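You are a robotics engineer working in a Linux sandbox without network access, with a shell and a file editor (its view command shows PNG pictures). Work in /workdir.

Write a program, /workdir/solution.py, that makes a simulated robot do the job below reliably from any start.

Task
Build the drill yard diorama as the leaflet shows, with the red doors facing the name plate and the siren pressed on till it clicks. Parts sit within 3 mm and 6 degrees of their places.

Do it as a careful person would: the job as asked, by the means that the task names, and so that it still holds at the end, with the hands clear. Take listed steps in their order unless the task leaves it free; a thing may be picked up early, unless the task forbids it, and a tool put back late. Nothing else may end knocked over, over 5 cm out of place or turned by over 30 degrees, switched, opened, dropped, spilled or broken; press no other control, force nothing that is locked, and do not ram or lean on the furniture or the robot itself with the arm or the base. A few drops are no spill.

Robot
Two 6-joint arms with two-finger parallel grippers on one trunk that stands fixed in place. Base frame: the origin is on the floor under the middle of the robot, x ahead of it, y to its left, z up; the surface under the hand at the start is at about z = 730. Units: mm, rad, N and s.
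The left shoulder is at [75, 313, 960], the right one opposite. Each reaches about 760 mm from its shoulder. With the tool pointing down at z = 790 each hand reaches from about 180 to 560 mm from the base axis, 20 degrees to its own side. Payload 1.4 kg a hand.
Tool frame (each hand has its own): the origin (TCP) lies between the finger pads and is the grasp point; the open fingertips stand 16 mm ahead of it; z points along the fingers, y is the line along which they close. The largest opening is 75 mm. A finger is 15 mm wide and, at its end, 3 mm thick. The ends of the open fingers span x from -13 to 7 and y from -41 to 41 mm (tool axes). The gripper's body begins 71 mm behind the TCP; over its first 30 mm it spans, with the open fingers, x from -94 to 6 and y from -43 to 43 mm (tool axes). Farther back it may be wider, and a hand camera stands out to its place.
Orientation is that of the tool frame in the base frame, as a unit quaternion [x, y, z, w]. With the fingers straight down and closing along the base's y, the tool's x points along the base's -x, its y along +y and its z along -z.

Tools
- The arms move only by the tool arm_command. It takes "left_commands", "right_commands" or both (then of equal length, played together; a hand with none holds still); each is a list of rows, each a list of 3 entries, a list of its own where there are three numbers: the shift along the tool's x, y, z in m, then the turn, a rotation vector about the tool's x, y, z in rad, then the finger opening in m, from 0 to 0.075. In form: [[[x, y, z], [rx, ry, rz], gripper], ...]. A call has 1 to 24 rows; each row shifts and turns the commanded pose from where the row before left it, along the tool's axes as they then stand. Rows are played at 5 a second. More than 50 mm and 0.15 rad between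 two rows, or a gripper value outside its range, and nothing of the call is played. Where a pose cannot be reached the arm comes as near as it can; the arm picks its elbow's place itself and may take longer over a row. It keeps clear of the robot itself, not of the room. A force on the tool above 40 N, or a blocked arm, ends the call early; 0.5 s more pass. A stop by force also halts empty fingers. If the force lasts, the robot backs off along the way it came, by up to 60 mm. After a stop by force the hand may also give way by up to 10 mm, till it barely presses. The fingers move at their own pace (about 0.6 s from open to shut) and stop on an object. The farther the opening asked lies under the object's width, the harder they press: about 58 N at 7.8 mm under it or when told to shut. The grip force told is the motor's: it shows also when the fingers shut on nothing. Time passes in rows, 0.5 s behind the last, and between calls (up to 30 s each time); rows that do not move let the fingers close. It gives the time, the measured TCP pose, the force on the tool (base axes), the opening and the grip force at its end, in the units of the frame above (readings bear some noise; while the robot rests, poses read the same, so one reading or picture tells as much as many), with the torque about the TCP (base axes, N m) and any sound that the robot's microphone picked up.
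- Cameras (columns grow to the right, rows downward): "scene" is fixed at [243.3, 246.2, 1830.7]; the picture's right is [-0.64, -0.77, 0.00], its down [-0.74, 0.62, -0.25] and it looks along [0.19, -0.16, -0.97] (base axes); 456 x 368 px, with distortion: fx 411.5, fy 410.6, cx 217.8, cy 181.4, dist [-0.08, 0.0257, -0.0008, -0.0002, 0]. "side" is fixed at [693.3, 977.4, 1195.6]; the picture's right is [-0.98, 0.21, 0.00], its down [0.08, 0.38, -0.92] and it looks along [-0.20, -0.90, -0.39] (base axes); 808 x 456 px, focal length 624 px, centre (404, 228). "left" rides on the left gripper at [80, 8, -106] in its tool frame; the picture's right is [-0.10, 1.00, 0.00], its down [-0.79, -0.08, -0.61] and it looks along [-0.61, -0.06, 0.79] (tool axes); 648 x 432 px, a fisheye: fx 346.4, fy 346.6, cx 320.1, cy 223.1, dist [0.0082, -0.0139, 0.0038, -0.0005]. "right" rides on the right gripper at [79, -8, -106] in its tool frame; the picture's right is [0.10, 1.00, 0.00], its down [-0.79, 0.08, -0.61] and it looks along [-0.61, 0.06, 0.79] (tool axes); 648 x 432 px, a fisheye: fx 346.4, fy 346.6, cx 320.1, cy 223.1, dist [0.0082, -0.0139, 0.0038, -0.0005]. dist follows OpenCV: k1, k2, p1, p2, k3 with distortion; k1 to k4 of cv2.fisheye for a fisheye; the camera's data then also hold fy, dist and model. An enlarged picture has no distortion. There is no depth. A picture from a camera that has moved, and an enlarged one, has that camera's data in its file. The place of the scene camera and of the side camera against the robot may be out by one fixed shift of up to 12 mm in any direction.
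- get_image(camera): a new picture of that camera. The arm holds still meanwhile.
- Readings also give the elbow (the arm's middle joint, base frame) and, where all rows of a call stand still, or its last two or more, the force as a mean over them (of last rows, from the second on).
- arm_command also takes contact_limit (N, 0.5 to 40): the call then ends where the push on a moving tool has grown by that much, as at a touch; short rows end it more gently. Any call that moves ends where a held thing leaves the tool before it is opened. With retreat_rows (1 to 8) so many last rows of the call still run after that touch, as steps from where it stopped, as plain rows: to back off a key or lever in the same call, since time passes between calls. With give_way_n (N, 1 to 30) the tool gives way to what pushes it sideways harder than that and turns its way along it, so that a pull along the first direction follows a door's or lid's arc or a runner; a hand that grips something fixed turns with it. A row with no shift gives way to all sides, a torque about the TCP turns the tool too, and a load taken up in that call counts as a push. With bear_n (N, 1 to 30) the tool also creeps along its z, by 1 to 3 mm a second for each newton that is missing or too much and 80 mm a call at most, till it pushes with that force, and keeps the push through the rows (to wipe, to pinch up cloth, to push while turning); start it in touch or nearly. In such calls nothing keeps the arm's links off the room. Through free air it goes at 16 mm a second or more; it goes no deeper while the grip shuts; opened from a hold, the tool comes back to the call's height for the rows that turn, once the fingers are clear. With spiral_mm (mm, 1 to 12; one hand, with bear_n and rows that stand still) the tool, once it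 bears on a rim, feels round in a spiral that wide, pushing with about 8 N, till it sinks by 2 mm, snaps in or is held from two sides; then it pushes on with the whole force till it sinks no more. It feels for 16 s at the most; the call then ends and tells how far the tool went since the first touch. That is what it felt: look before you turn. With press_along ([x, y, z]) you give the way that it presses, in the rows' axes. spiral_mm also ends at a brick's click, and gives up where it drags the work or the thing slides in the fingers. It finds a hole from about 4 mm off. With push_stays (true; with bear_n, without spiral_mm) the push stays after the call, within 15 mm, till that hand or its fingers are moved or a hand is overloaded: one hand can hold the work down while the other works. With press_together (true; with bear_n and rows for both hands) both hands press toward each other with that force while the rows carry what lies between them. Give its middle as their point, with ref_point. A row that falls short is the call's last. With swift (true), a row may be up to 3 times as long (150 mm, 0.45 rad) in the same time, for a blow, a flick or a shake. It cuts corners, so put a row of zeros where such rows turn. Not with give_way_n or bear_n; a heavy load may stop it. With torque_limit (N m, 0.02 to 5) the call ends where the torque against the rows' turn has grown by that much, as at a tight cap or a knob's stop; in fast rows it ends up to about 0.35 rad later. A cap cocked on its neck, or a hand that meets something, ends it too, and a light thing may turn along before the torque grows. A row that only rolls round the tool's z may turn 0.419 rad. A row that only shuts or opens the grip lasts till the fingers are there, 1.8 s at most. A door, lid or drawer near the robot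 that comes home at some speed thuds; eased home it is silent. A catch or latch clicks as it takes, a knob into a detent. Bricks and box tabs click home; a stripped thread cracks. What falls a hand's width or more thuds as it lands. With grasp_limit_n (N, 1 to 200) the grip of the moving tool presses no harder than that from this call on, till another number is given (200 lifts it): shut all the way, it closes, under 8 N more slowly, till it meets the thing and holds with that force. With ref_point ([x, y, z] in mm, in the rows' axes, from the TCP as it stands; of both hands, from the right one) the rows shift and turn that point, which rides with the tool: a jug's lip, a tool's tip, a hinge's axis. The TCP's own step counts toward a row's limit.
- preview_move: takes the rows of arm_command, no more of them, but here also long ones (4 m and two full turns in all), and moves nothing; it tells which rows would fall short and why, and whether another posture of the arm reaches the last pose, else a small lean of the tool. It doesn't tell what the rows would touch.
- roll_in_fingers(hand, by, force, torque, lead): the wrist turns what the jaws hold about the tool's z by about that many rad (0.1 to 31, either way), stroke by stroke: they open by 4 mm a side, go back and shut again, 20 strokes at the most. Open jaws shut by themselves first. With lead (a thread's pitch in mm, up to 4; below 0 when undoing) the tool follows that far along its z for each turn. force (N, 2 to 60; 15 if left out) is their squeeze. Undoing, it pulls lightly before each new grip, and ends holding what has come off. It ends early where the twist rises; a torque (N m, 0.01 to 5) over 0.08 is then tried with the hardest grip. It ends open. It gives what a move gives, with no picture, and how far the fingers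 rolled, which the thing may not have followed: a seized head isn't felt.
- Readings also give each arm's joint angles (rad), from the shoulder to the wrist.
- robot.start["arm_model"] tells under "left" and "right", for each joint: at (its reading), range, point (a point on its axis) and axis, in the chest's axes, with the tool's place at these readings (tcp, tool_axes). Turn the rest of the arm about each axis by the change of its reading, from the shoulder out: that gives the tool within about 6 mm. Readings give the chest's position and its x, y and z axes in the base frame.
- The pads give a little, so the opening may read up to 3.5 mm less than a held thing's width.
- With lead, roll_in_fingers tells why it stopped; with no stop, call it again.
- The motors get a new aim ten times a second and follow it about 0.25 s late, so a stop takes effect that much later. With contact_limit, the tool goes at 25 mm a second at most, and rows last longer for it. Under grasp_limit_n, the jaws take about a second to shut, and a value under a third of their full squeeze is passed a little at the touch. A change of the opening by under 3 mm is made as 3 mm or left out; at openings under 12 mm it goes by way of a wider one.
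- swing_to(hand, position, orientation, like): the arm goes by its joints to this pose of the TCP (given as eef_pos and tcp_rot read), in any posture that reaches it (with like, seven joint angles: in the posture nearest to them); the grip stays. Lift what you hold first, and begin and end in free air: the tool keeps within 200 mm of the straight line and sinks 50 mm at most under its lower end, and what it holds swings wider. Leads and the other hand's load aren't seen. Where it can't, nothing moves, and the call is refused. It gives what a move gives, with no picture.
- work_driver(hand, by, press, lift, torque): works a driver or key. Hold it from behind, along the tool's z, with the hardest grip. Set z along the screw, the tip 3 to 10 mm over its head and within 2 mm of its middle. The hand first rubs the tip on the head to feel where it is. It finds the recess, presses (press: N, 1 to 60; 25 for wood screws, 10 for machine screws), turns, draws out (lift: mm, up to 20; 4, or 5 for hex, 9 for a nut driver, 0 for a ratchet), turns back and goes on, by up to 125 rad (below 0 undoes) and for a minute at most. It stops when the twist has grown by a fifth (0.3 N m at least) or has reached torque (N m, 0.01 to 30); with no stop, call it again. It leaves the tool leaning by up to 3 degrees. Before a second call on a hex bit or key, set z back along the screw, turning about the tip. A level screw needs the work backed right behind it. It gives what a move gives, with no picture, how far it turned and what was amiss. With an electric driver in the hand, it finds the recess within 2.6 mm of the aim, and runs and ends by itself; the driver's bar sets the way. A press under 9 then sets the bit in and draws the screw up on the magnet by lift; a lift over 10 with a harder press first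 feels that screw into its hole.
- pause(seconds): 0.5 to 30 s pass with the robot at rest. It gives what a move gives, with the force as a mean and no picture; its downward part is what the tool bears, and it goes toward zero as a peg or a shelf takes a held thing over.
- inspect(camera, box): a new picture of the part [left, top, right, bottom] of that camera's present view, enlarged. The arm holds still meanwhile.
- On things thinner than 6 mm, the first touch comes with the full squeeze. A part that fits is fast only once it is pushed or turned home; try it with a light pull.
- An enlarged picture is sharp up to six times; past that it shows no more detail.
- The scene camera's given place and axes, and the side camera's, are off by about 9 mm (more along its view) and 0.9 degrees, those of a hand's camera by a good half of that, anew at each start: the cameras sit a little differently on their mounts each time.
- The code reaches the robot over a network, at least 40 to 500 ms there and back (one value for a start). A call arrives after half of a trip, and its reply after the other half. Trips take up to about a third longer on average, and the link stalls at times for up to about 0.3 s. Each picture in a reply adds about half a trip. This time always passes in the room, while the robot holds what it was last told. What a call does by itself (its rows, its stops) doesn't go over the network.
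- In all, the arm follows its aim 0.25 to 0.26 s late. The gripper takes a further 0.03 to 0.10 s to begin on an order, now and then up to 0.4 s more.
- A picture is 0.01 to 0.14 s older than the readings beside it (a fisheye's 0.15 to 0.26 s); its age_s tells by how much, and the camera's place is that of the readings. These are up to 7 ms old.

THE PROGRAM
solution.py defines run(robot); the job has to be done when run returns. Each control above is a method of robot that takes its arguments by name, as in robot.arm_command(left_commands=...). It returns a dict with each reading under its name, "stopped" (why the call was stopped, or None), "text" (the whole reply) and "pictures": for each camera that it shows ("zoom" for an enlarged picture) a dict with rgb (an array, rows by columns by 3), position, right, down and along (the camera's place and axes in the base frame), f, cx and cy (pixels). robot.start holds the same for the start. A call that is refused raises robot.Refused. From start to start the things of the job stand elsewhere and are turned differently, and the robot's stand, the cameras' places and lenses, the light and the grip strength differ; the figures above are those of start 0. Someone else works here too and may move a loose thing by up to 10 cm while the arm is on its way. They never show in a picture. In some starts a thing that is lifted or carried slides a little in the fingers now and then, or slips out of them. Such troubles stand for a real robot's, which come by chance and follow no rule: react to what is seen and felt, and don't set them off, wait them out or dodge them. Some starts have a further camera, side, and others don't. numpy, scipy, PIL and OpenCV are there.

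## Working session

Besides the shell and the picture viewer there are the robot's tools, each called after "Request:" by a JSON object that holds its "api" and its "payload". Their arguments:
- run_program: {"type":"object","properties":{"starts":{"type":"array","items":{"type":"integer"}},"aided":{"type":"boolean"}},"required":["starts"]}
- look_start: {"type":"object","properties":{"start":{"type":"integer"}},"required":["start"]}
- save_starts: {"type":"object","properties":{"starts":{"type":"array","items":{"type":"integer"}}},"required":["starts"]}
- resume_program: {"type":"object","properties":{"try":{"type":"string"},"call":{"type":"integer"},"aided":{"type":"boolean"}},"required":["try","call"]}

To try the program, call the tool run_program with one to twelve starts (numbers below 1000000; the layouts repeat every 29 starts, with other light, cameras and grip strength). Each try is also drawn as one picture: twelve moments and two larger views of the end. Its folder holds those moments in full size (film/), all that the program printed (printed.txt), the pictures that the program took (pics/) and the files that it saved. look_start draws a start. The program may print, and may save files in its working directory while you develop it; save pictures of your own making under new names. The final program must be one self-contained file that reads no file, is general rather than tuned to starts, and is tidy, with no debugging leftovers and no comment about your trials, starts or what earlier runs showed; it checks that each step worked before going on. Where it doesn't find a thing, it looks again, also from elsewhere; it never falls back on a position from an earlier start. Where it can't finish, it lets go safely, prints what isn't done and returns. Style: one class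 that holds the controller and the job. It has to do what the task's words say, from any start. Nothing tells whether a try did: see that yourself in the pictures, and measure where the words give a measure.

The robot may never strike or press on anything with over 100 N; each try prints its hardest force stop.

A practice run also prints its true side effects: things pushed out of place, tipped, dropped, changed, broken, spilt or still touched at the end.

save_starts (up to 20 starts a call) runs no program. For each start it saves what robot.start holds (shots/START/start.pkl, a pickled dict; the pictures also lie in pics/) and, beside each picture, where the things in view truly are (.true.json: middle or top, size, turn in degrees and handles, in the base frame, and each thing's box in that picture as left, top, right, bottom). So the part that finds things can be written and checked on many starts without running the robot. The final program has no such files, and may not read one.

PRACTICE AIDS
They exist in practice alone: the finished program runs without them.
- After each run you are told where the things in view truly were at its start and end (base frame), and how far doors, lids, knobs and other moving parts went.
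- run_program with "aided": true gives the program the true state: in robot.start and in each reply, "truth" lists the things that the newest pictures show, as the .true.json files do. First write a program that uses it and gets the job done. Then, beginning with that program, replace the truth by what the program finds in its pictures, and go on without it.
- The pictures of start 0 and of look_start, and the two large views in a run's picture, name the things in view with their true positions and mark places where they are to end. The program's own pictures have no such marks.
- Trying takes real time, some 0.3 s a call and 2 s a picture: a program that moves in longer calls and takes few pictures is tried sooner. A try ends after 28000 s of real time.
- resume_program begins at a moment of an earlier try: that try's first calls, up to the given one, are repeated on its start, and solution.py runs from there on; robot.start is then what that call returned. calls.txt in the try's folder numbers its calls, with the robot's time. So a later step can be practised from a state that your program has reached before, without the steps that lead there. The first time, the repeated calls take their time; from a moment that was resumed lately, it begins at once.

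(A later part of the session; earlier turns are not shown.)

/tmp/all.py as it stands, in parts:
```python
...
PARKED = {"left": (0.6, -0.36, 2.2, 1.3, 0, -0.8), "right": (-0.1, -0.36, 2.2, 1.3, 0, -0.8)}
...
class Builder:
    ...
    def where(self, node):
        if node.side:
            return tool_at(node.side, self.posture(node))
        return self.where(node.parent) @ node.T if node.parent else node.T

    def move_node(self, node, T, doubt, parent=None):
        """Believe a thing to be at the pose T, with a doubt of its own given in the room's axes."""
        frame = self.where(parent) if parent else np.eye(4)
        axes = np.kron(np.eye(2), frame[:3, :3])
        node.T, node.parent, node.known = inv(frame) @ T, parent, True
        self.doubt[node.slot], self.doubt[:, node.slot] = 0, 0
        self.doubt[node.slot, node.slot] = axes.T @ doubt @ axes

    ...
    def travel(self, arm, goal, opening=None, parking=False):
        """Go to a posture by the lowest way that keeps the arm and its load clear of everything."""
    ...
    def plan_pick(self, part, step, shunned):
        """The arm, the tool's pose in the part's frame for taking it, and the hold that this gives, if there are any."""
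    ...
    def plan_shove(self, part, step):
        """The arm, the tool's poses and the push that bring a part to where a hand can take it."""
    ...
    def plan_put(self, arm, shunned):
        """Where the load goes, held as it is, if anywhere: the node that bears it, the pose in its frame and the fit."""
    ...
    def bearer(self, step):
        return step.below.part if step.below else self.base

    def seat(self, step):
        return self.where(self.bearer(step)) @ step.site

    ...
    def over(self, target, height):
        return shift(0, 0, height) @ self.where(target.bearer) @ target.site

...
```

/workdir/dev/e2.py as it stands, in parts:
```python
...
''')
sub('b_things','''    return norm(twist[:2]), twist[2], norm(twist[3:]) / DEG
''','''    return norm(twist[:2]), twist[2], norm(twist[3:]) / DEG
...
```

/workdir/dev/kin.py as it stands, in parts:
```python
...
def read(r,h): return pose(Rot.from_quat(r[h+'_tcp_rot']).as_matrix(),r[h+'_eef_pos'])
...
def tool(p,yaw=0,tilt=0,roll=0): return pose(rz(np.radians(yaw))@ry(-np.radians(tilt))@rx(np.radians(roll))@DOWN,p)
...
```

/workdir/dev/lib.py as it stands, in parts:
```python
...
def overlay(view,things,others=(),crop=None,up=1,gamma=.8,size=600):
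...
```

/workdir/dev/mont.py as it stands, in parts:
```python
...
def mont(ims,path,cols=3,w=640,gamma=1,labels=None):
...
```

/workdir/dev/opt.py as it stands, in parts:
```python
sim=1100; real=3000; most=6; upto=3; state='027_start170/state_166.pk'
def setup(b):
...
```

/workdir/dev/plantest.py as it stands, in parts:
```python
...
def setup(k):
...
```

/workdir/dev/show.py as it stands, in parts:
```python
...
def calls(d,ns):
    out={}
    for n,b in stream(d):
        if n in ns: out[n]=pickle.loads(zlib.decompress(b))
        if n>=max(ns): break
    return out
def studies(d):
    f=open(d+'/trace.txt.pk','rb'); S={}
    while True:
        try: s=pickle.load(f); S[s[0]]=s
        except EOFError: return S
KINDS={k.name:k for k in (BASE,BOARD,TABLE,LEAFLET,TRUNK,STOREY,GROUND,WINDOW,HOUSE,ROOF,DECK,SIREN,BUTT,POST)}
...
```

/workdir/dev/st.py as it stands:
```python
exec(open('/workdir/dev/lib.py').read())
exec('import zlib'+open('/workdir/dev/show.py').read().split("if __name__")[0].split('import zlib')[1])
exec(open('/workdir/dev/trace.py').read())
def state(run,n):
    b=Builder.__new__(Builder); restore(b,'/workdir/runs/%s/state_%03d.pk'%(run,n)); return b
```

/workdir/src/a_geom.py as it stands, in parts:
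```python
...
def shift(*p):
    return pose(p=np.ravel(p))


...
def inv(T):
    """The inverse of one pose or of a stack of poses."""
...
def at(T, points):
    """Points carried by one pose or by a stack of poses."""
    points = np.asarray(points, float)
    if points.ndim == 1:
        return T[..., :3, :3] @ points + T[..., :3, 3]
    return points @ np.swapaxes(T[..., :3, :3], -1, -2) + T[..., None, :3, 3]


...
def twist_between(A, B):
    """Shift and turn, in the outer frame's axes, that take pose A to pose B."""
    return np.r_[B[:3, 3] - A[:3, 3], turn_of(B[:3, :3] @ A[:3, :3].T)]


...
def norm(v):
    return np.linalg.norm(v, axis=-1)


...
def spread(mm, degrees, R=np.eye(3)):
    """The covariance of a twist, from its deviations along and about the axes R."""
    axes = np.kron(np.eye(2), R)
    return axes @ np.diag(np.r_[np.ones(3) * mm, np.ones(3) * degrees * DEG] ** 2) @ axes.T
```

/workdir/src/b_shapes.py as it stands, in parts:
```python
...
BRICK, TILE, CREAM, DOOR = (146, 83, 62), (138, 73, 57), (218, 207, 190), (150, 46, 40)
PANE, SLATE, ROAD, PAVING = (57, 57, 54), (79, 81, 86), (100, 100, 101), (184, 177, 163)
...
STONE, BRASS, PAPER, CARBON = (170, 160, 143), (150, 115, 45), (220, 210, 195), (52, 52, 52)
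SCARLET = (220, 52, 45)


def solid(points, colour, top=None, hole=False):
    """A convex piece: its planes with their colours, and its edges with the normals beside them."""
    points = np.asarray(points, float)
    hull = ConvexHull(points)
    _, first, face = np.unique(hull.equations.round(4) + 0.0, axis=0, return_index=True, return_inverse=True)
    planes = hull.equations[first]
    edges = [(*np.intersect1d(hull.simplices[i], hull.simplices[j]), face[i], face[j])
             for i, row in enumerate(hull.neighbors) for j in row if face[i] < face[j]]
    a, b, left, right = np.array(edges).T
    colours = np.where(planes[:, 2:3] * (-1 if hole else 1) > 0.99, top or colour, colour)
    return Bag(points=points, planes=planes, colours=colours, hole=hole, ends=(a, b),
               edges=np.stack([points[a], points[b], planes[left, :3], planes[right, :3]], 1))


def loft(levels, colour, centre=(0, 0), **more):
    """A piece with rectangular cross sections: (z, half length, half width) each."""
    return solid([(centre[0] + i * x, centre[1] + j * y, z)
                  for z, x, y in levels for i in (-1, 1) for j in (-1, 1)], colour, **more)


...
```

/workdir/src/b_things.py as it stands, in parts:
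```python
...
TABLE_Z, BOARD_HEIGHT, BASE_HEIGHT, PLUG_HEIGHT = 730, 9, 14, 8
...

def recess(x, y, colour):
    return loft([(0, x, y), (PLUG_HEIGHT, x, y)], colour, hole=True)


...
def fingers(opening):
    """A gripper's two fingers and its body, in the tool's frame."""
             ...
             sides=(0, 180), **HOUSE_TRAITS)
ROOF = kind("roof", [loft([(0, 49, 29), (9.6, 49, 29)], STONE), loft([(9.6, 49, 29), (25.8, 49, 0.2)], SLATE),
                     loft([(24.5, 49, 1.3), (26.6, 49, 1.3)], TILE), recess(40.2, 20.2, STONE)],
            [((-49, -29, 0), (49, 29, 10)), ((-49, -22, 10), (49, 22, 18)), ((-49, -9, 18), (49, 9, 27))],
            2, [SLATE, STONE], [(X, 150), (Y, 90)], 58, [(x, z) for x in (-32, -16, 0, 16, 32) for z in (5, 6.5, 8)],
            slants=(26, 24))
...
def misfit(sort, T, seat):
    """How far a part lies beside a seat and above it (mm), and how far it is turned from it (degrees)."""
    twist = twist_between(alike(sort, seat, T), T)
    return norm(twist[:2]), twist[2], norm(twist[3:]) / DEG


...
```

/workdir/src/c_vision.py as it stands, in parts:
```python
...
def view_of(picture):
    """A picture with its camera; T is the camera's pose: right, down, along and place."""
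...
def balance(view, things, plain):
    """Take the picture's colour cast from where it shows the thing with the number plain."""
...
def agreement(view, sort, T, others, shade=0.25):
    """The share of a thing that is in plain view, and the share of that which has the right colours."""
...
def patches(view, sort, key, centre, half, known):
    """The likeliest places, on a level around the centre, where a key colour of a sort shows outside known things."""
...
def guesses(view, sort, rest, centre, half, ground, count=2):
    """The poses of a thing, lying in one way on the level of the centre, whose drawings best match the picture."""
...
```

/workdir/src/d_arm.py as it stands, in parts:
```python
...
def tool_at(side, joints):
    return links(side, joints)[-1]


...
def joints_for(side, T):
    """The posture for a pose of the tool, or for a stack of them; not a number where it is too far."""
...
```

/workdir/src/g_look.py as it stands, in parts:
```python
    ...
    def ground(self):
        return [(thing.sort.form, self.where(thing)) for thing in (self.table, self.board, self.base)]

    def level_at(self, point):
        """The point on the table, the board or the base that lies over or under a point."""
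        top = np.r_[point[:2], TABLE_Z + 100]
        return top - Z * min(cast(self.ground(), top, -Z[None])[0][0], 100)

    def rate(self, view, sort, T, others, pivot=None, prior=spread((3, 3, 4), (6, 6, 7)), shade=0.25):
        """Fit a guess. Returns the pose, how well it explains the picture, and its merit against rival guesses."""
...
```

View /workdir/runs/028_start170/film.png

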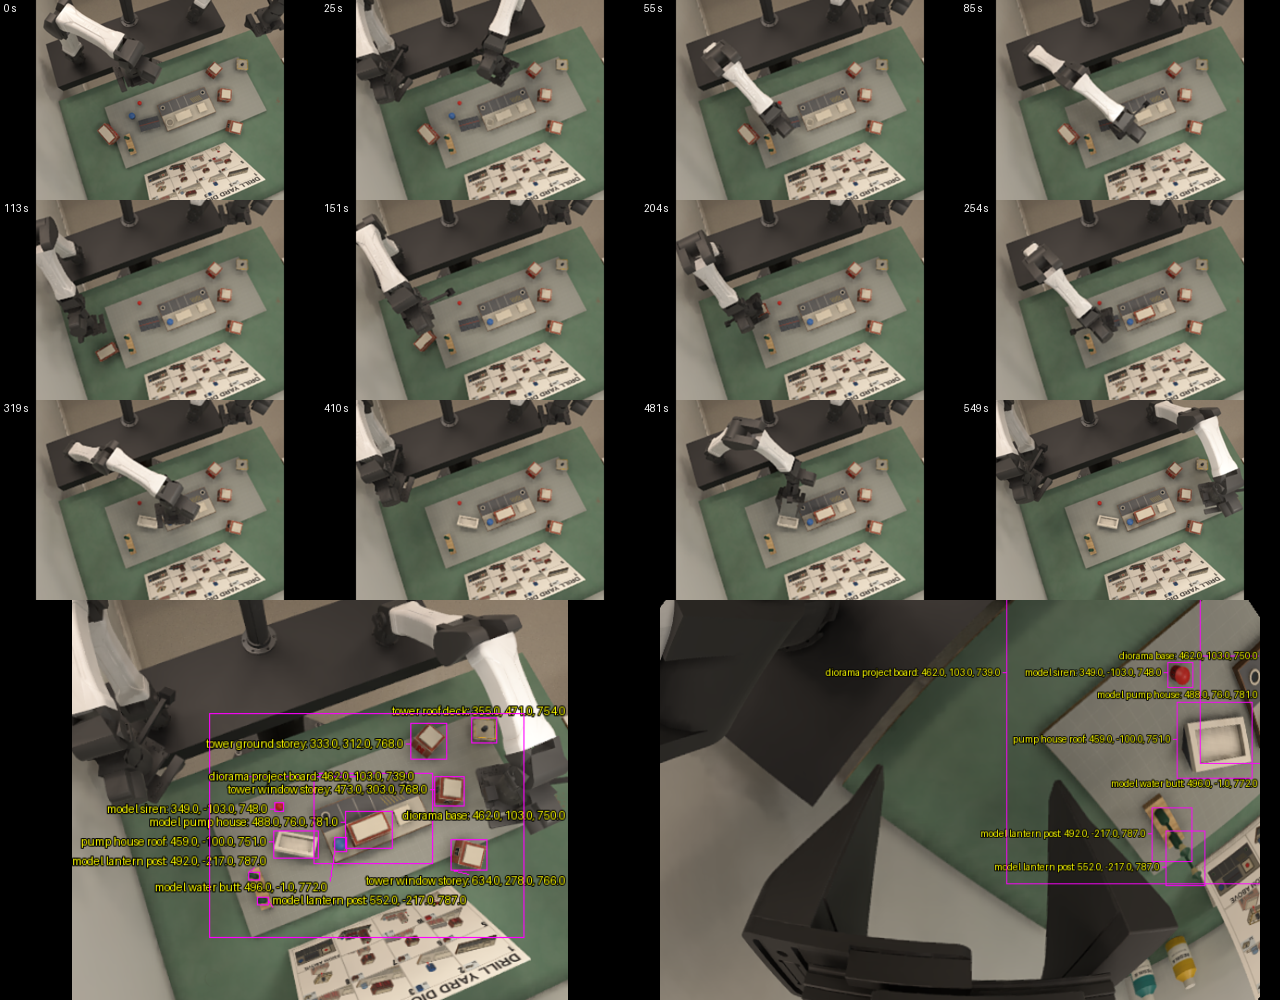

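```bash
cd /workdir/dev; python3 show.py 028_start170 13 19 21 36 raw=1 cols=2 w=700 2>&1 | tail -3; cat > /tmp/q.py <<'E'
exec(open('/workdir/dev/st.py').read())
C=calls('/workdir/runs/028_start170',[13])
print([ {k:v for k,v in t.items() if k!='box'} for t in C[13][2]['truth'] if 'roof' in t['name'] and 'pump' in t['name']])
E
python3 /tmp/q.py
```

```text
[{'name': 'pump house roof', 'centre': [459.0, -100.0, 751.0], 'size': [98.0, 58.0, 27.0], 'yaw': -122.0, 'tilt': 150, 'foot_top_z': [724.0, 777.0]}]
```

View /tmp/s.png

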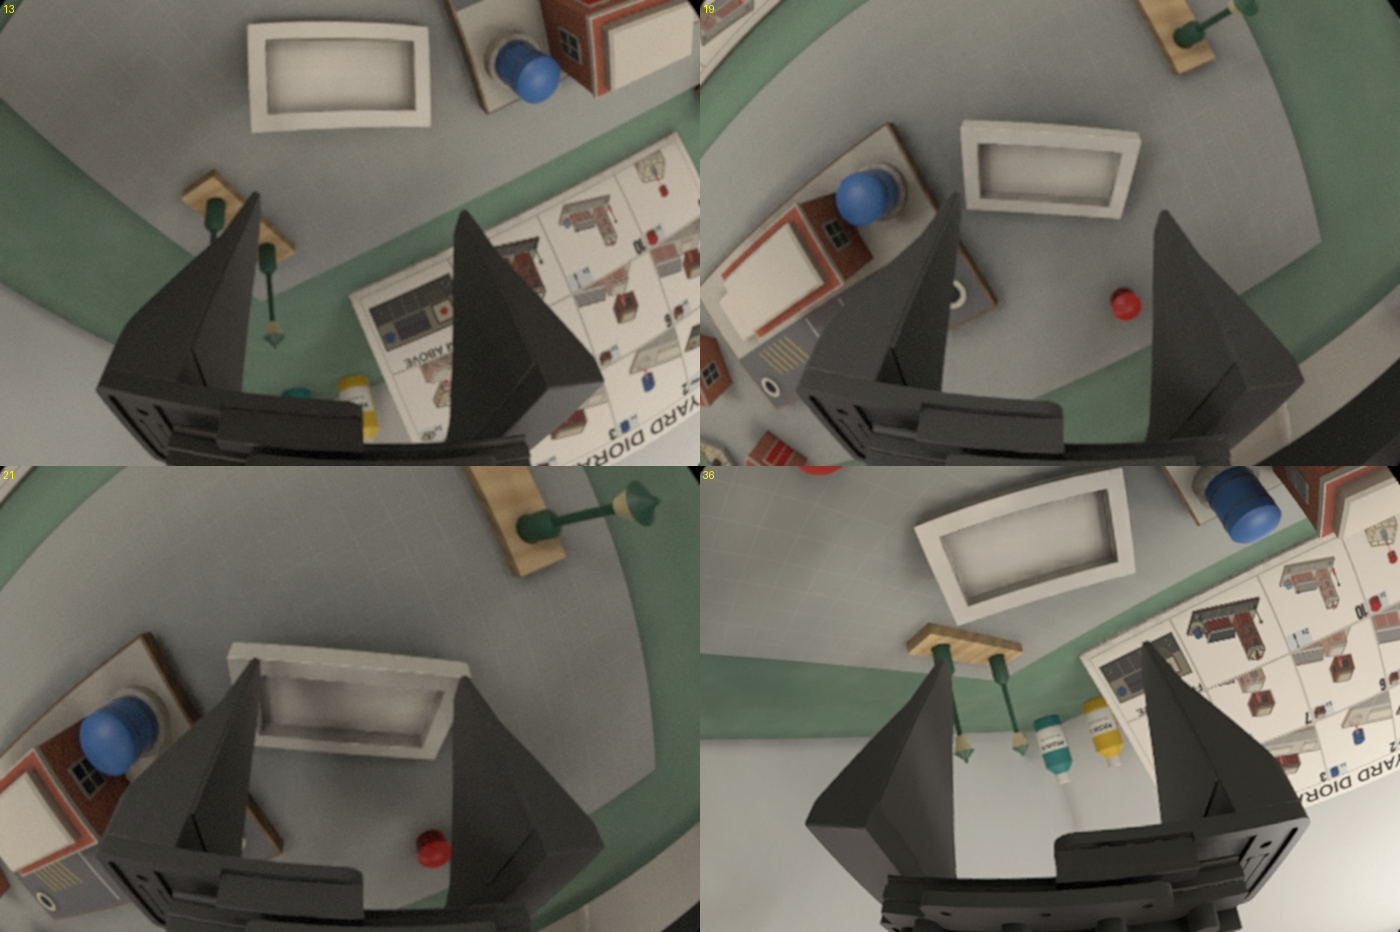

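```bash
cd /workdir/dev; cat > roofup.py <<'E'
exec(open('/workdir/dev/st.py').read())
d='/workdir/runs/028_start170'; ns=[int(a) for a in sys.argv[1:]]; C=calls(d,ns); S=studies(d); b=state('027_start170',166); ims=[]
for n in ns:
    v=view_of(list(C[n][2]['pictures'].values())[-1]); _,T,f,c,things,tool=S[n+166][:6]; v.T=T
    others=[(KINDS[a].form,t) for a,t in things if a!='roof']+[(fingers(round(tool[1])),tool[0])]
    balance(v,others,[a for a,t in things if a!='roof'].index('board')); ground=b.ground()
    known=[(f,t) for f,t in others if not any(f is g for g,_ in ground)]
    for key in ROOF.keys: print(n,key,[p[:2].astype(int).tolist() for p in patches(v,ROOF,key,np.array([459,-100,752.]),140,known)])
    for i,rest in enumerate(ROOF.rests):
        for sc,T in guesses(v,ROOF,rest,b.level_at(np.array([459,-100,752.])),40,ground):
            r=b.rate(v,ROOF,T,others); sh,co=agreement(v,ROOF,r.T,others)
            print('  ',i,'%.2f'%sc,at(r.T,ROOF.middle),'up %.2f score %.2f merit %.1f shown %.2f col %.2f'%(r.T[2,2],r.score,r.merit,sh,co))
            if i==1: ims.append(overlay(v,[(ROOF.form,r.T)],crop=1.5,size=400))
mont(ims,'/tmp/s.png',cols=4,w=380)
E
python3 roofup.py 13 19 21 36
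```

```text
13 (79, 81, 86) []
13 (170, 160, 143) [[435, -116]]
   0 0.14 [413.11 -57.28 745.22] up 1.00 score 0.01 merit 0.0 shown 0.27 col 0.49
   0 0.14 [438.66 -64.84 749.68] up 1.00 score 0.01 merit 0.0 shown 0.67 col 0.41
   1 0.56 [ 450.15 -103.6   748.09] up -0.84 score 0.11 merit 2.0 shown 1.00 col 0.86
   1 0.55 [ 450.11 -103.3   747.65] up -0.86 score 0.11 merit 2.1 shown 1.00 col 0.86
   2 0.42 [420.81 -70.87 784.27] up 0.11 score 0.13 merit 2.3 shown 0.75 col 0.82
   2 0.39 [434.77 -64.76 786.36] up 0.26 score 0.04 merit 0.0 shown 0.92 col 0.76
19 (79, 81, 86) [[395, -29]]
19 (170, 160, 143) [[423, -125], [505, -18], [473, -237]]
   0 0.36 [ 493.44 -134.16  749.65] up 1.00 score 0.12 merit 3.1 shown 1.00 col 0.64
   0 0.35 [ 491.34 -137.84  749.37] up 1.00 score 0.11 merit 2.9 shown 1.00 col 0.66
   1 0.51 [ 449.64 -105.05  747.81] up -0.87 score 0.10 merit 1.2 shown 1.00 col 0.91
   1 0.50 [ 444.32 -100.23  748.99] up -0.79 score 0.03 merit 0.0 shown 0.99 col 0.91
   2 0.56 [ 465.78 -137.37  776.31] up 0.14 score 0.24 merit 4.6 shown 1.00 col 0.85
   2 0.51 [ 467.58 -135.18  775.11] up 0.15 score 0.21 merit 4.1 shown 1.00 col 0.81
21 (79, 81, 86) []
21 (170, 160, 143) [[430, -121], [512, -11], [484, -237]]
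   0 0.32 [ 491.99 -101.75  748.63] up 1.00 score 0.01 merit 0.0 shown 0.92 col 0.65
   0 0.32 [ 488.55 -135.26  749.78] up 1.00 score 0.09 merit 2.5 shown 1.00 col 0.66
   1 0.52 [ 483.68 -105.37  749.38] up -0.84 score 0.02 merit 0.0 shown 0.92 col 0.90
   1 0.52 [ 497.95 -105.27  748.22] up -0.86 score 0.02 merit 0.0 shown 0.94 col 0.91
   2 0.63 [473.27 -99.17 785.87] up 0.02 score 0.04 merit 0.0 shown 1.00 col 0.80
   2 0.57 [ 472.19 -101.86  785.05] up 0.03 score 0.04 merit 0.0 shown 1.00 col 0.88
36 (79, 81, 86) []
36 (170, 160, 143) [[454, -137], [487, -237]]
   0 0.20 [ 452.62 -126.26  746.76] up 0.99 score 0.05 merit 1.3 shown 0.98 col 0.45
   0 0.19 [428.98 -59.9  749.95] up 1.00 score 0.01 merit 0.0 shown 0.49 col 0.61
   1 0.55 [ 481.52 -135.7   746.93] up -0.90 score 0.11 merit 2.3 shown 0.99 col 0.61
   1 0.53 [ 442.06 -112.89  747.76] up -0.88 score 0.29 merit 8.3 shown 1.00 col 0.92
   2 0.37 [464.11 -94.84 783.77] up 0.07 score 0.04 merit 0.0 shown 0.98 col 0.76
   2 0.36 [ 459.28 -101.79  785.16] up 0.10 score 0.03 merit 0.0 shown 0.97 col 0.76
```

View /tmp/s.png

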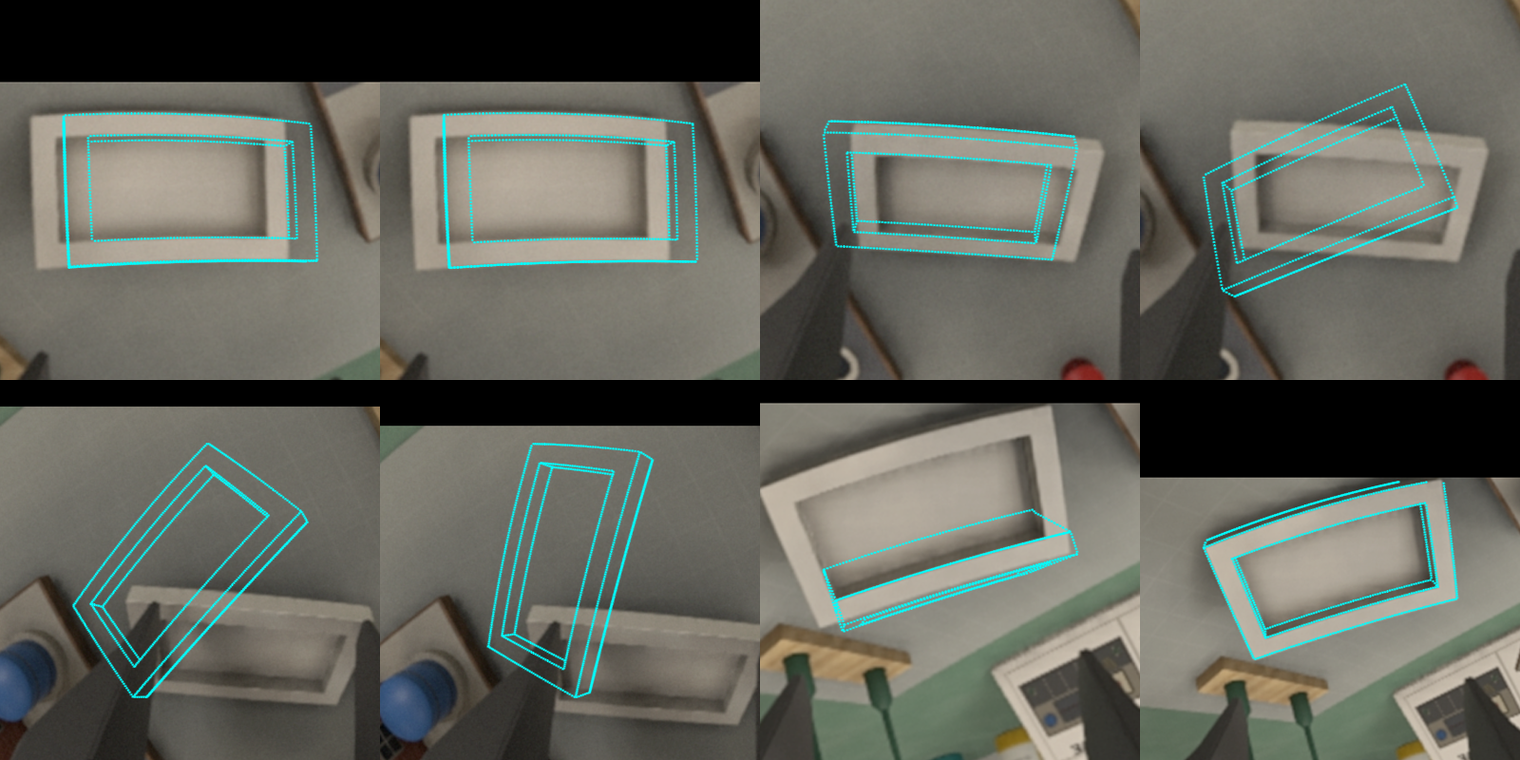

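```bash
cd /workdir; cat > /tmp/e1.py <<'E'
import sys; sys.path.insert(0,'/workdir/dev'); from ed import *
sub('b_shapes','def solid(points, colour, top=None, hole=False):','def solid(points, colour, top=None, bottom=None, hole=False):')
sub('b_shapes','''    colours = np.where(planes[:, 2:3] * (-1 if hole else 1) > 0.99, top or colour, colour)
''','''    up = planes[:, 2:3] * (-1 if hole else 1)
    colours = np.select([up > 0.99, up < -0.99], [top or colour, bottom or colour], colour)
''')
sub('b_things','''def recess(x, y, colour):
    return loft([(0, x, y), (PLUG_HEIGHT, x, y)], colour, hole=True)''','''def recess(x, y, colour, bottom=None):
    return loft([(0, x, y), (PLUG_HEIGHT, x, y)], colour, bottom=bottom, hole=True)''')
sub('b_things','recess(40.2, 20.2, STONE)','recess(40.2, 20.2, SHADE, CREAM)')
sub('b_things','(9.6, 49, 29)], STONE)','(9.6, 49, 29)], STONE, bottom=CREAM)')
sub('b_things','[SLATE, STONE]','[SLATE, CREAM]')
sub('b_shapes','SCARLET = (220, 52, 45)','SCARLET, SHADE = (220, 52, 45), (150, 140, 125)')
E
python3 /tmp/e1.py; cd dev; python3 roofup.py 13 19 21 36 | grep -v "^   0"
```

```text
13 (79, 81, 86) []
13 (218, 207, 190) [[442, -111]]
   1 0.68 [ 450.08 -103.22  747.86] up -0.85 score 0.33 merit 10.4 shown 1.00 col 0.94
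   1 0.62 [ 450.25 -103.2   747.72] up -0.85 score 0.28 merit 7.4 shown 1.00 col 0.94
   2 0.43 [421.61 -69.79 784.59] up 0.14 score 0.12 merit 2.1 shown 0.76 col 0.82
   2 0.39 [434.55 -64.3  785.89] up 0.28 score 0.05 merit 0.0 shown 0.90 col 0.77
19 (79, 81, 86) [[395, -29]]
19 (218, 207, 190) [[437, -118]]
   1 0.66 [ 444.09 -114.51  748.09] up -0.93 score 0.36 merit 10.0 shown 1.00 col 0.96
   1 0.60 [ 444.09 -114.5   748.09] up -0.93 score 0.36 merit 10.0 shown 1.00 col 0.96
   2 0.56 [ 465.5  -137.22  775.36] up 0.14 score 0.24 merit 4.7 shown 1.00 col 0.85
   2 0.51 [ 467.72 -135.88  776.77] up 0.16 score 0.21 merit 4.1 shown 0.99 col 0.82
21 (79, 81, 86) []
21 (218, 207, 190) [[440, -125], [512, -13]]
   1 0.50 [460.67 -97.8  756.76] up -0.90 score 0.19 merit 4.9 shown 0.89 col 0.89
   1 0.50 [ 457.59 -101.94  756.27] up -0.90 score 0.22 merit 5.9 shown 0.87 col 0.91
   2 0.63 [ 472.78 -100.68  784.44] up -0.01 score 0.05 merit 0.0 shown 1.00 col 0.82
   2 0.58 [ 479.16 -100.32  780.63] up -0.02 score 0.03 merit 0.0 shown 1.00 col 0.88
36 (79, 81, 86) []
36 (218, 207, 190) [[435, -132]]
   1 0.65 [ 442.42 -113.25  747.67] up -0.87 score 0.43 merit 13.6 shown 1.00 col 0.93
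   1 0.55 [ 481.12 -135.73  745.64] up -0.88 score 0.10 merit 2.1 shown 0.99 col 0.57
   2 0.35 [463.67 -93.89 783.14] up 0.07 score 0.03 merit 0.0 shown 0.98 col 0.78
   2 0.34 [ 459.77 -100.11  785.14] up -0.03 score 0.05 merit 0.0 shown 0.97 col 0.82
```

View /tmp/s.png

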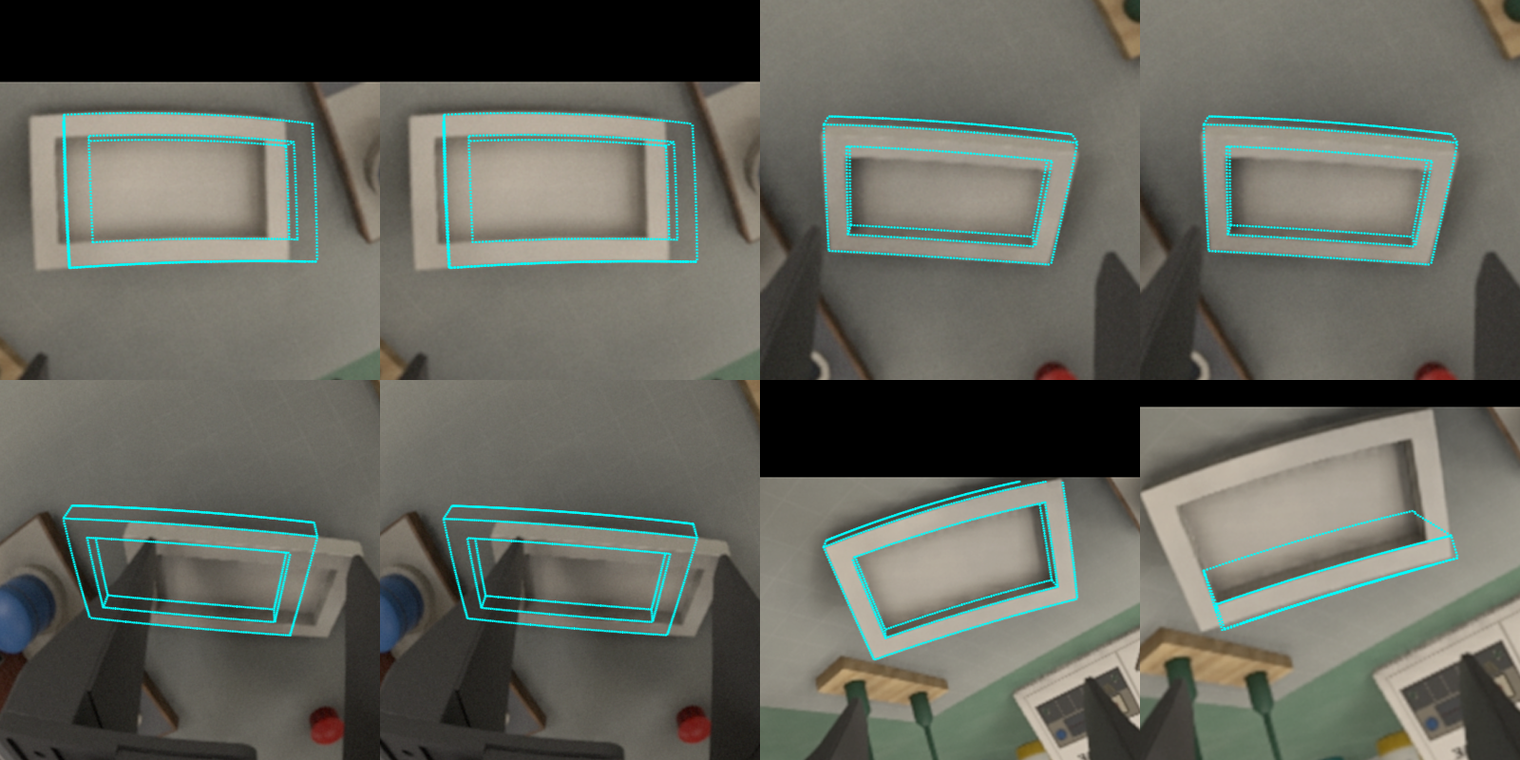

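```bash
cd /workdir; sed -i 's/recess(40.2, 20.2, SHADE, CREAM)/recess(40.2, 20.2, SHADE, PAVING)/' src/b_things.py; cd dev; sed -i 's/if i==1: ims.append(overlay(v,\[(ROOF.form,r.T)\],crop=1.5,size=400))/if i==1 and sc==top[0]: ims+=[overlay(v,[(ROOF.form,U)],crop=1.5,size=400) for U in (T,r.T)]/; s/for sc,T in guesses(v,ROOF,rest,b.level_at(np.array(\[459,-100,752.\])),40,ground):/G=guesses(v,ROOF,rest,b.level_at(np.array([440,-120,752.])),40,ground); top=G[0]\n        for sc,T in G:/' roofup.py; python3 roofup.py 13 19 21 36 | grep -v "^   0"
```

```text
13 (79, 81, 86) []
13 (218, 207, 190) [[442, -111]]
   1 0.76 [ 442.97 -113.6   747.95] up -0.86 score 0.58 merit 18.1 shown 1.00 col 0.94
   1 0.58 [ 442.98 -113.59  747.92] up -0.86 score 0.58 merit 18.1 shown 1.00 col 0.94
   2 0.35 [ 395.05 -144.81  785.75] up 0.09 score 0.10 merit 1.9 shown 0.99 col 0.76
   2 0.27 [ 403.93 -148.14  786.14] up 0.05 score 0.07 merit 1.2 shown 1.00 col 0.71
19 (79, 81, 86) [[395, -29]]
19 (218, 207, 190) [[437, -118]]
   1 0.71 [ 444.11 -114.59  748.22] up -0.93 score 0.37 merit 10.6 shown 1.00 col 0.97
   1 0.59 [ 444.13 -114.57  748.1 ] up -0.93 score 0.37 merit 10.7 shown 1.00 col 0.97
   2 0.59 [ 469.3  -135.64  777.72] up 0.18 score 0.18 merit 3.7 shown 0.99 col 0.81
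   2 0.53 [ 474.82 -126.31  776.43] up 0.17 score 0.21 merit 4.1 shown 1.00 col 0.80
21 (79, 81, 86) []
21 (218, 207, 190) [[440, -125], [512, -13]]
   1 0.35 [ 446.42 -114.89  750.66] up -0.92 score 0.34 merit 10.2 shown 0.94 col 0.95
   1 0.33 [ 446.49 -114.81  750.71] up -0.92 score 0.35 merit 10.3 shown 0.94 col 0.95
   2 0.37 [ 413.84 -154.7   784.1 ] up 0.10 score 0.02 merit 0.0 shown 0.88 col 0.65
   2 0.37 [ 439.28 -117.52  783.72] up -0.17 score 0.03 merit 0.0 shown 0.99 col 0.88
36 (79, 81, 86) []
36 (218, 207, 190) [[435, -132]]
   1 0.65 [ 442.52 -113.27  747.58] up -0.87 score 0.47 merit 15.4 shown 1.00 col 0.94
   1 0.49 [ 477.59 -132.01  747.98] up -0.87 score 0.09 merit 1.9 shown 1.00 col 0.56
   2 0.50 [ 428.16 -121.93  788.46] up -0.18 score 0.05 merit 0.0 shown 1.00 col 0.80
   2 0.48 [ 432.88 -122.21  786.84] up -0.16 score 0.06 merit 0.0 shown 1.00 col 0.82
```

View /tmp/s.png

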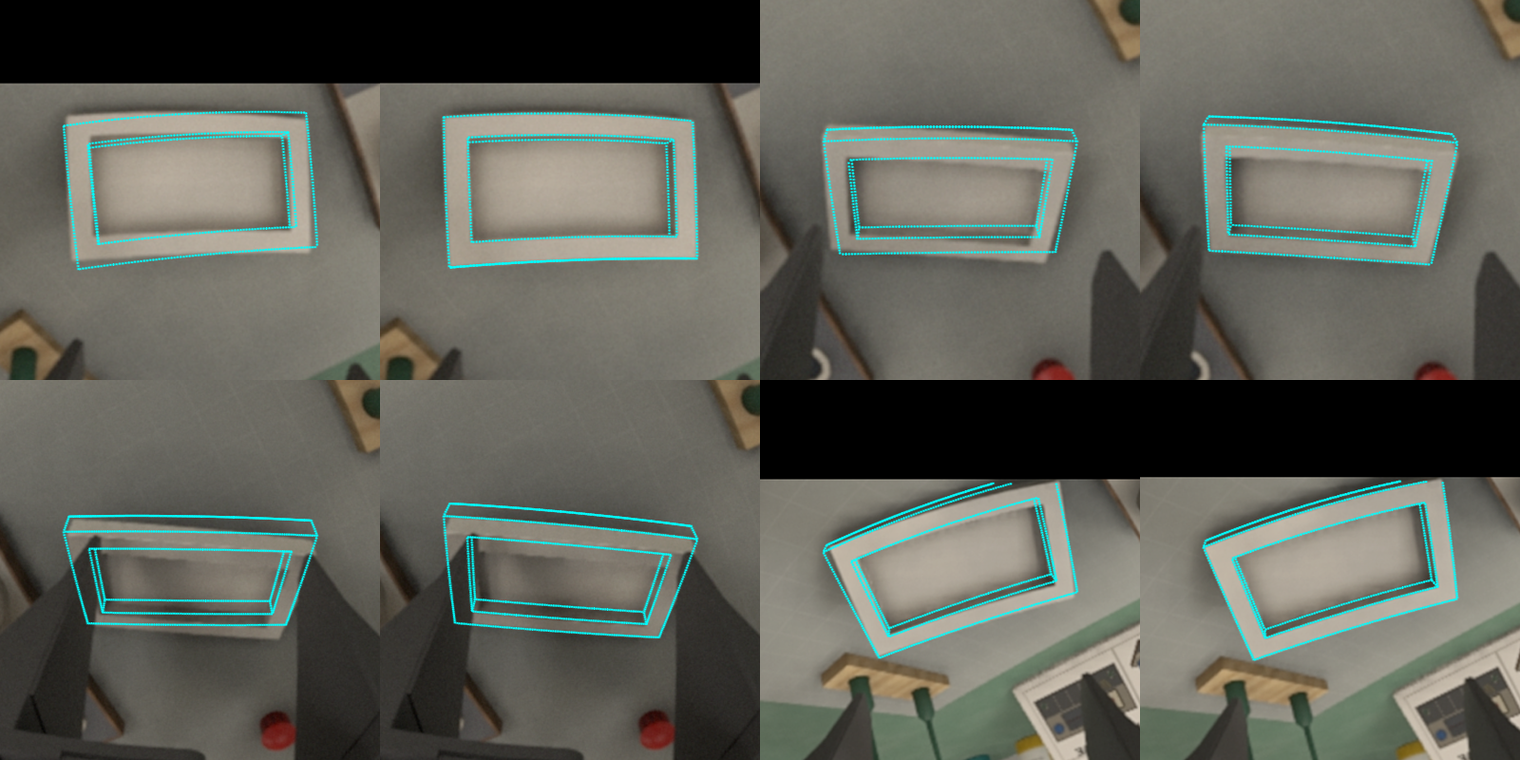

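```bash
cd /workdir/dev; cat > heights.py <<'E'
"""heights.py layouts... : how high loads are carried (mean/max clearance over the level below, path length)."""
exec(open('/workdir/dev/plantest.py').read().split("if __name__")[0])
import collections; ST=collections.defaultdict(list)
def carry(b,p,st):
    msg=''
    for n in range(5):
        plan=b.plan_pick(p,st,[]); T=b.where(p)
        if not plan:
            arm,tools,push=b.plan_shove(p,st); b.move_node(p,push.place,spread(1,1),b.board); continue
        arm,take,hold=plan
        for a in b.arms: a.joints=np.array(PARKED[a.name],float)
        arm.joints=joints_for(arm.side,shift(0,0,24)@T@take); arm.width=p.sort.width
        p.parent=arm; p.T=inv(hold); arm.load=p; arm.step=st
        t=b.plan_put(arm,[]); U=b.over(t,0); got=[]
        b.follow=lambda arm,path,*a,**k: got.append(path)
        t0=time.process_time(); b.travel(arm,joints_for(arm.side,b.over(t,t.depth+16)@hold)); t0=time.process_time()-t0
        tools=tool_at(arm.side,got[-1]); P=tools@p.T; z=at(P,p.sort.corners)[...,2].min(1)-739
        ds=np.array([max(norm(w[:3]),280*norm(w[3:])) for w in (twist_between(A,B) for A,B in zip(tools,tools[1:]))])
        mean=ds@z[1:]/ds.sum(); ST[p.sort.name].append((mean,z.max(),ds.sum(),t0,ds@(z[1:]>110)))
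        msg+=' %s%d/%d/%d'%(arm.name[0],mean,z.max(),ds.sum())
        arm.load=None; b.move_node(p,U,spread(1,1),t.bearer)
        if misfit(p.sort,U,b.seat(st))[0]<1: return msg
for k in map(int,sys.argv[1:]):
    b=setup(k); msg=''
    for p,st in zip(b.parts,b.steps):
        msg+=' |'+st.sort.name.split()[-1][:2]
        try: msg+=carry(b,p,st) if p.known else ''
        except Exception as e: msg+=' '+str(e)[:20]
        for a in b.arms: a.load=None
        p.sort=st.sort; b.move_node(p,b.seat(st),spread(1,1),b.bearer(st)); st.part=p
    print(k,msg,flush=True)
for n,v in ST.items(): print('%-14s n %2d mean %3.0f max %3.0f len %4.0f cpu %.1f high-len %3.0f'%(n,len(v),*np.mean(v,0)))
E
(python3 heights.py 0 1 2 5 7 > /tmp/h1.txt 2>&1 & python3 heights.py 9 10 11 12 15 > /tmp/h2.txt 2>&1; wait); cat /tmp/h1.txt /tmp/h2.txt
```

```text
0  |bu r62/65/661 |ho l105/154/771 l101/122/928 |ro l95/110/374 |st l41/44/439 |st l109/113/1069 |st l134/169/362 |de l177/213/535 |si l207/236/825 |po r179/229/838 |po r55/58/311
1  |bu r39/41/638 r87/131/685 |ho r38/49/625 l78/88/412 |ro l102/111/443 |st l68/74/853 |st l105/116/438 |st l130/141/657 |de l178/215/516 |si l205/236/735 |po l185/238/875 |po r55/58/315
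2  |bu r69/77/459 |ho r78/88/348 |ro l99/113/293 |st l65/70/842 |st l106/115/485 |st l75/146/493 |de l184/213/628 |si l189/236/481 |po l185/238/875 |po r55/58/315
5  |bu r65/69/557 |ho r88/109/458 r82/87/1002 |ro r84/92/336 |st l106/123/694 |st l105/113/573 |st l132/164/303 |de l165/200/473 |si l195/235/572 |po r177/224/842 |po r57/61/320
7  |bu r109/122/638 |ho r68/87/510 |ro r70/110/1419 |st l58/63/666 |st l103/114/387 |st l138/163/449 |de l185/220/585 |si l194/236/538 |po r178/228/840 |po r56/58/426
water butt     n  6 mean  72 max  85 len  607 cpu 0.0 high-len  98
pump house     n  8 mean  80 max  98 len  632 cpu 0.1 high-len  78
roof           n  5 mean  90 max 108 len  573 cpu 0.1 high-len 120
ground storey  n  5 mean  68 max  75 len  699 cpu 0.1 high-len 107
window storey  n 10 mean 114 max 136 len  522 cpu 0.1 high-len 399
roof deck      n  5 mean 178 max 212 len  548 cpu 0.1 high-len 463
siren          n  5 mean 198 max 236 len  631 cpu 0.1 high-len 552
lantern post   n 10 mean 119 max 145 len  596 cpu 0.1 high-len 344
9  |bu r86/102/385 |ho r121/155/611 l78/89/327 |ro l113/135/716 |st l58/64/213 |st l108/115/688 |st r129/163/308 |de l191/213/828 |si l189/239/523 |po l185/238/875 |po r55/58/315
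10  |bu r45/50/400 |ho r75/88/266 |ro r87/95/517 |st l18/23/169 l60/68/212 |st l100/114/310 |st l147/163/607 |de l192/216/814 |si l118/211/425 |po r177/222/856 |po r55/58/315
11  |bu r64/71/312 |ho r132/162/746 r114/143/515 |ro r100/116/306 |st l39/43/226 |st l107/113/793 |st r137/163/588 |de l168/205/492 |si the left arm has no  |po r174/222/1818 |po r56/60/317
12  |bu r65/73/346 |ho r75/88/263 |ro l94/111/554 |st l67/73/940 |st l103/113/429 |st l139/162/459 |de l197/219/946 |si l205/236/769 |po r177/222/856 |po r55/58/315
15  |bu r63/66/693 |ho r77/88/458 |ro r104/113/508 |st l65/70/814 |st l103/113/431 |st l140/164/412 |de l168/211/456 |si l211/261/579 |po r174/222/1818 |po r56/60/317
water butt     n  5 mean  65 max  73 len  428 cpu 0.0 high-len   0
pump house     n  7 mean  97 max 117 len  456 cpu 0.1 high-len 193
roof           n  5 mean 100 max 114 len  521 cpu 0.1 high-len 243
ground storey  n  6 mean  52 max  57 len  429 cpu 0.0 high-len   0
window storey  n 10 mean 122 max 139 len  503 cpu 0.1 high-len 407
roof deck      n  5 mean 184 max 213 len  708 cpu 0.1 high-len 623
siren          n  4 mean 181 max 237 len  574 cpu 0.1 high-len 465
lantern post   n 10 mean 117 max 143 len  781 cpu 0.1 high-len 540
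```

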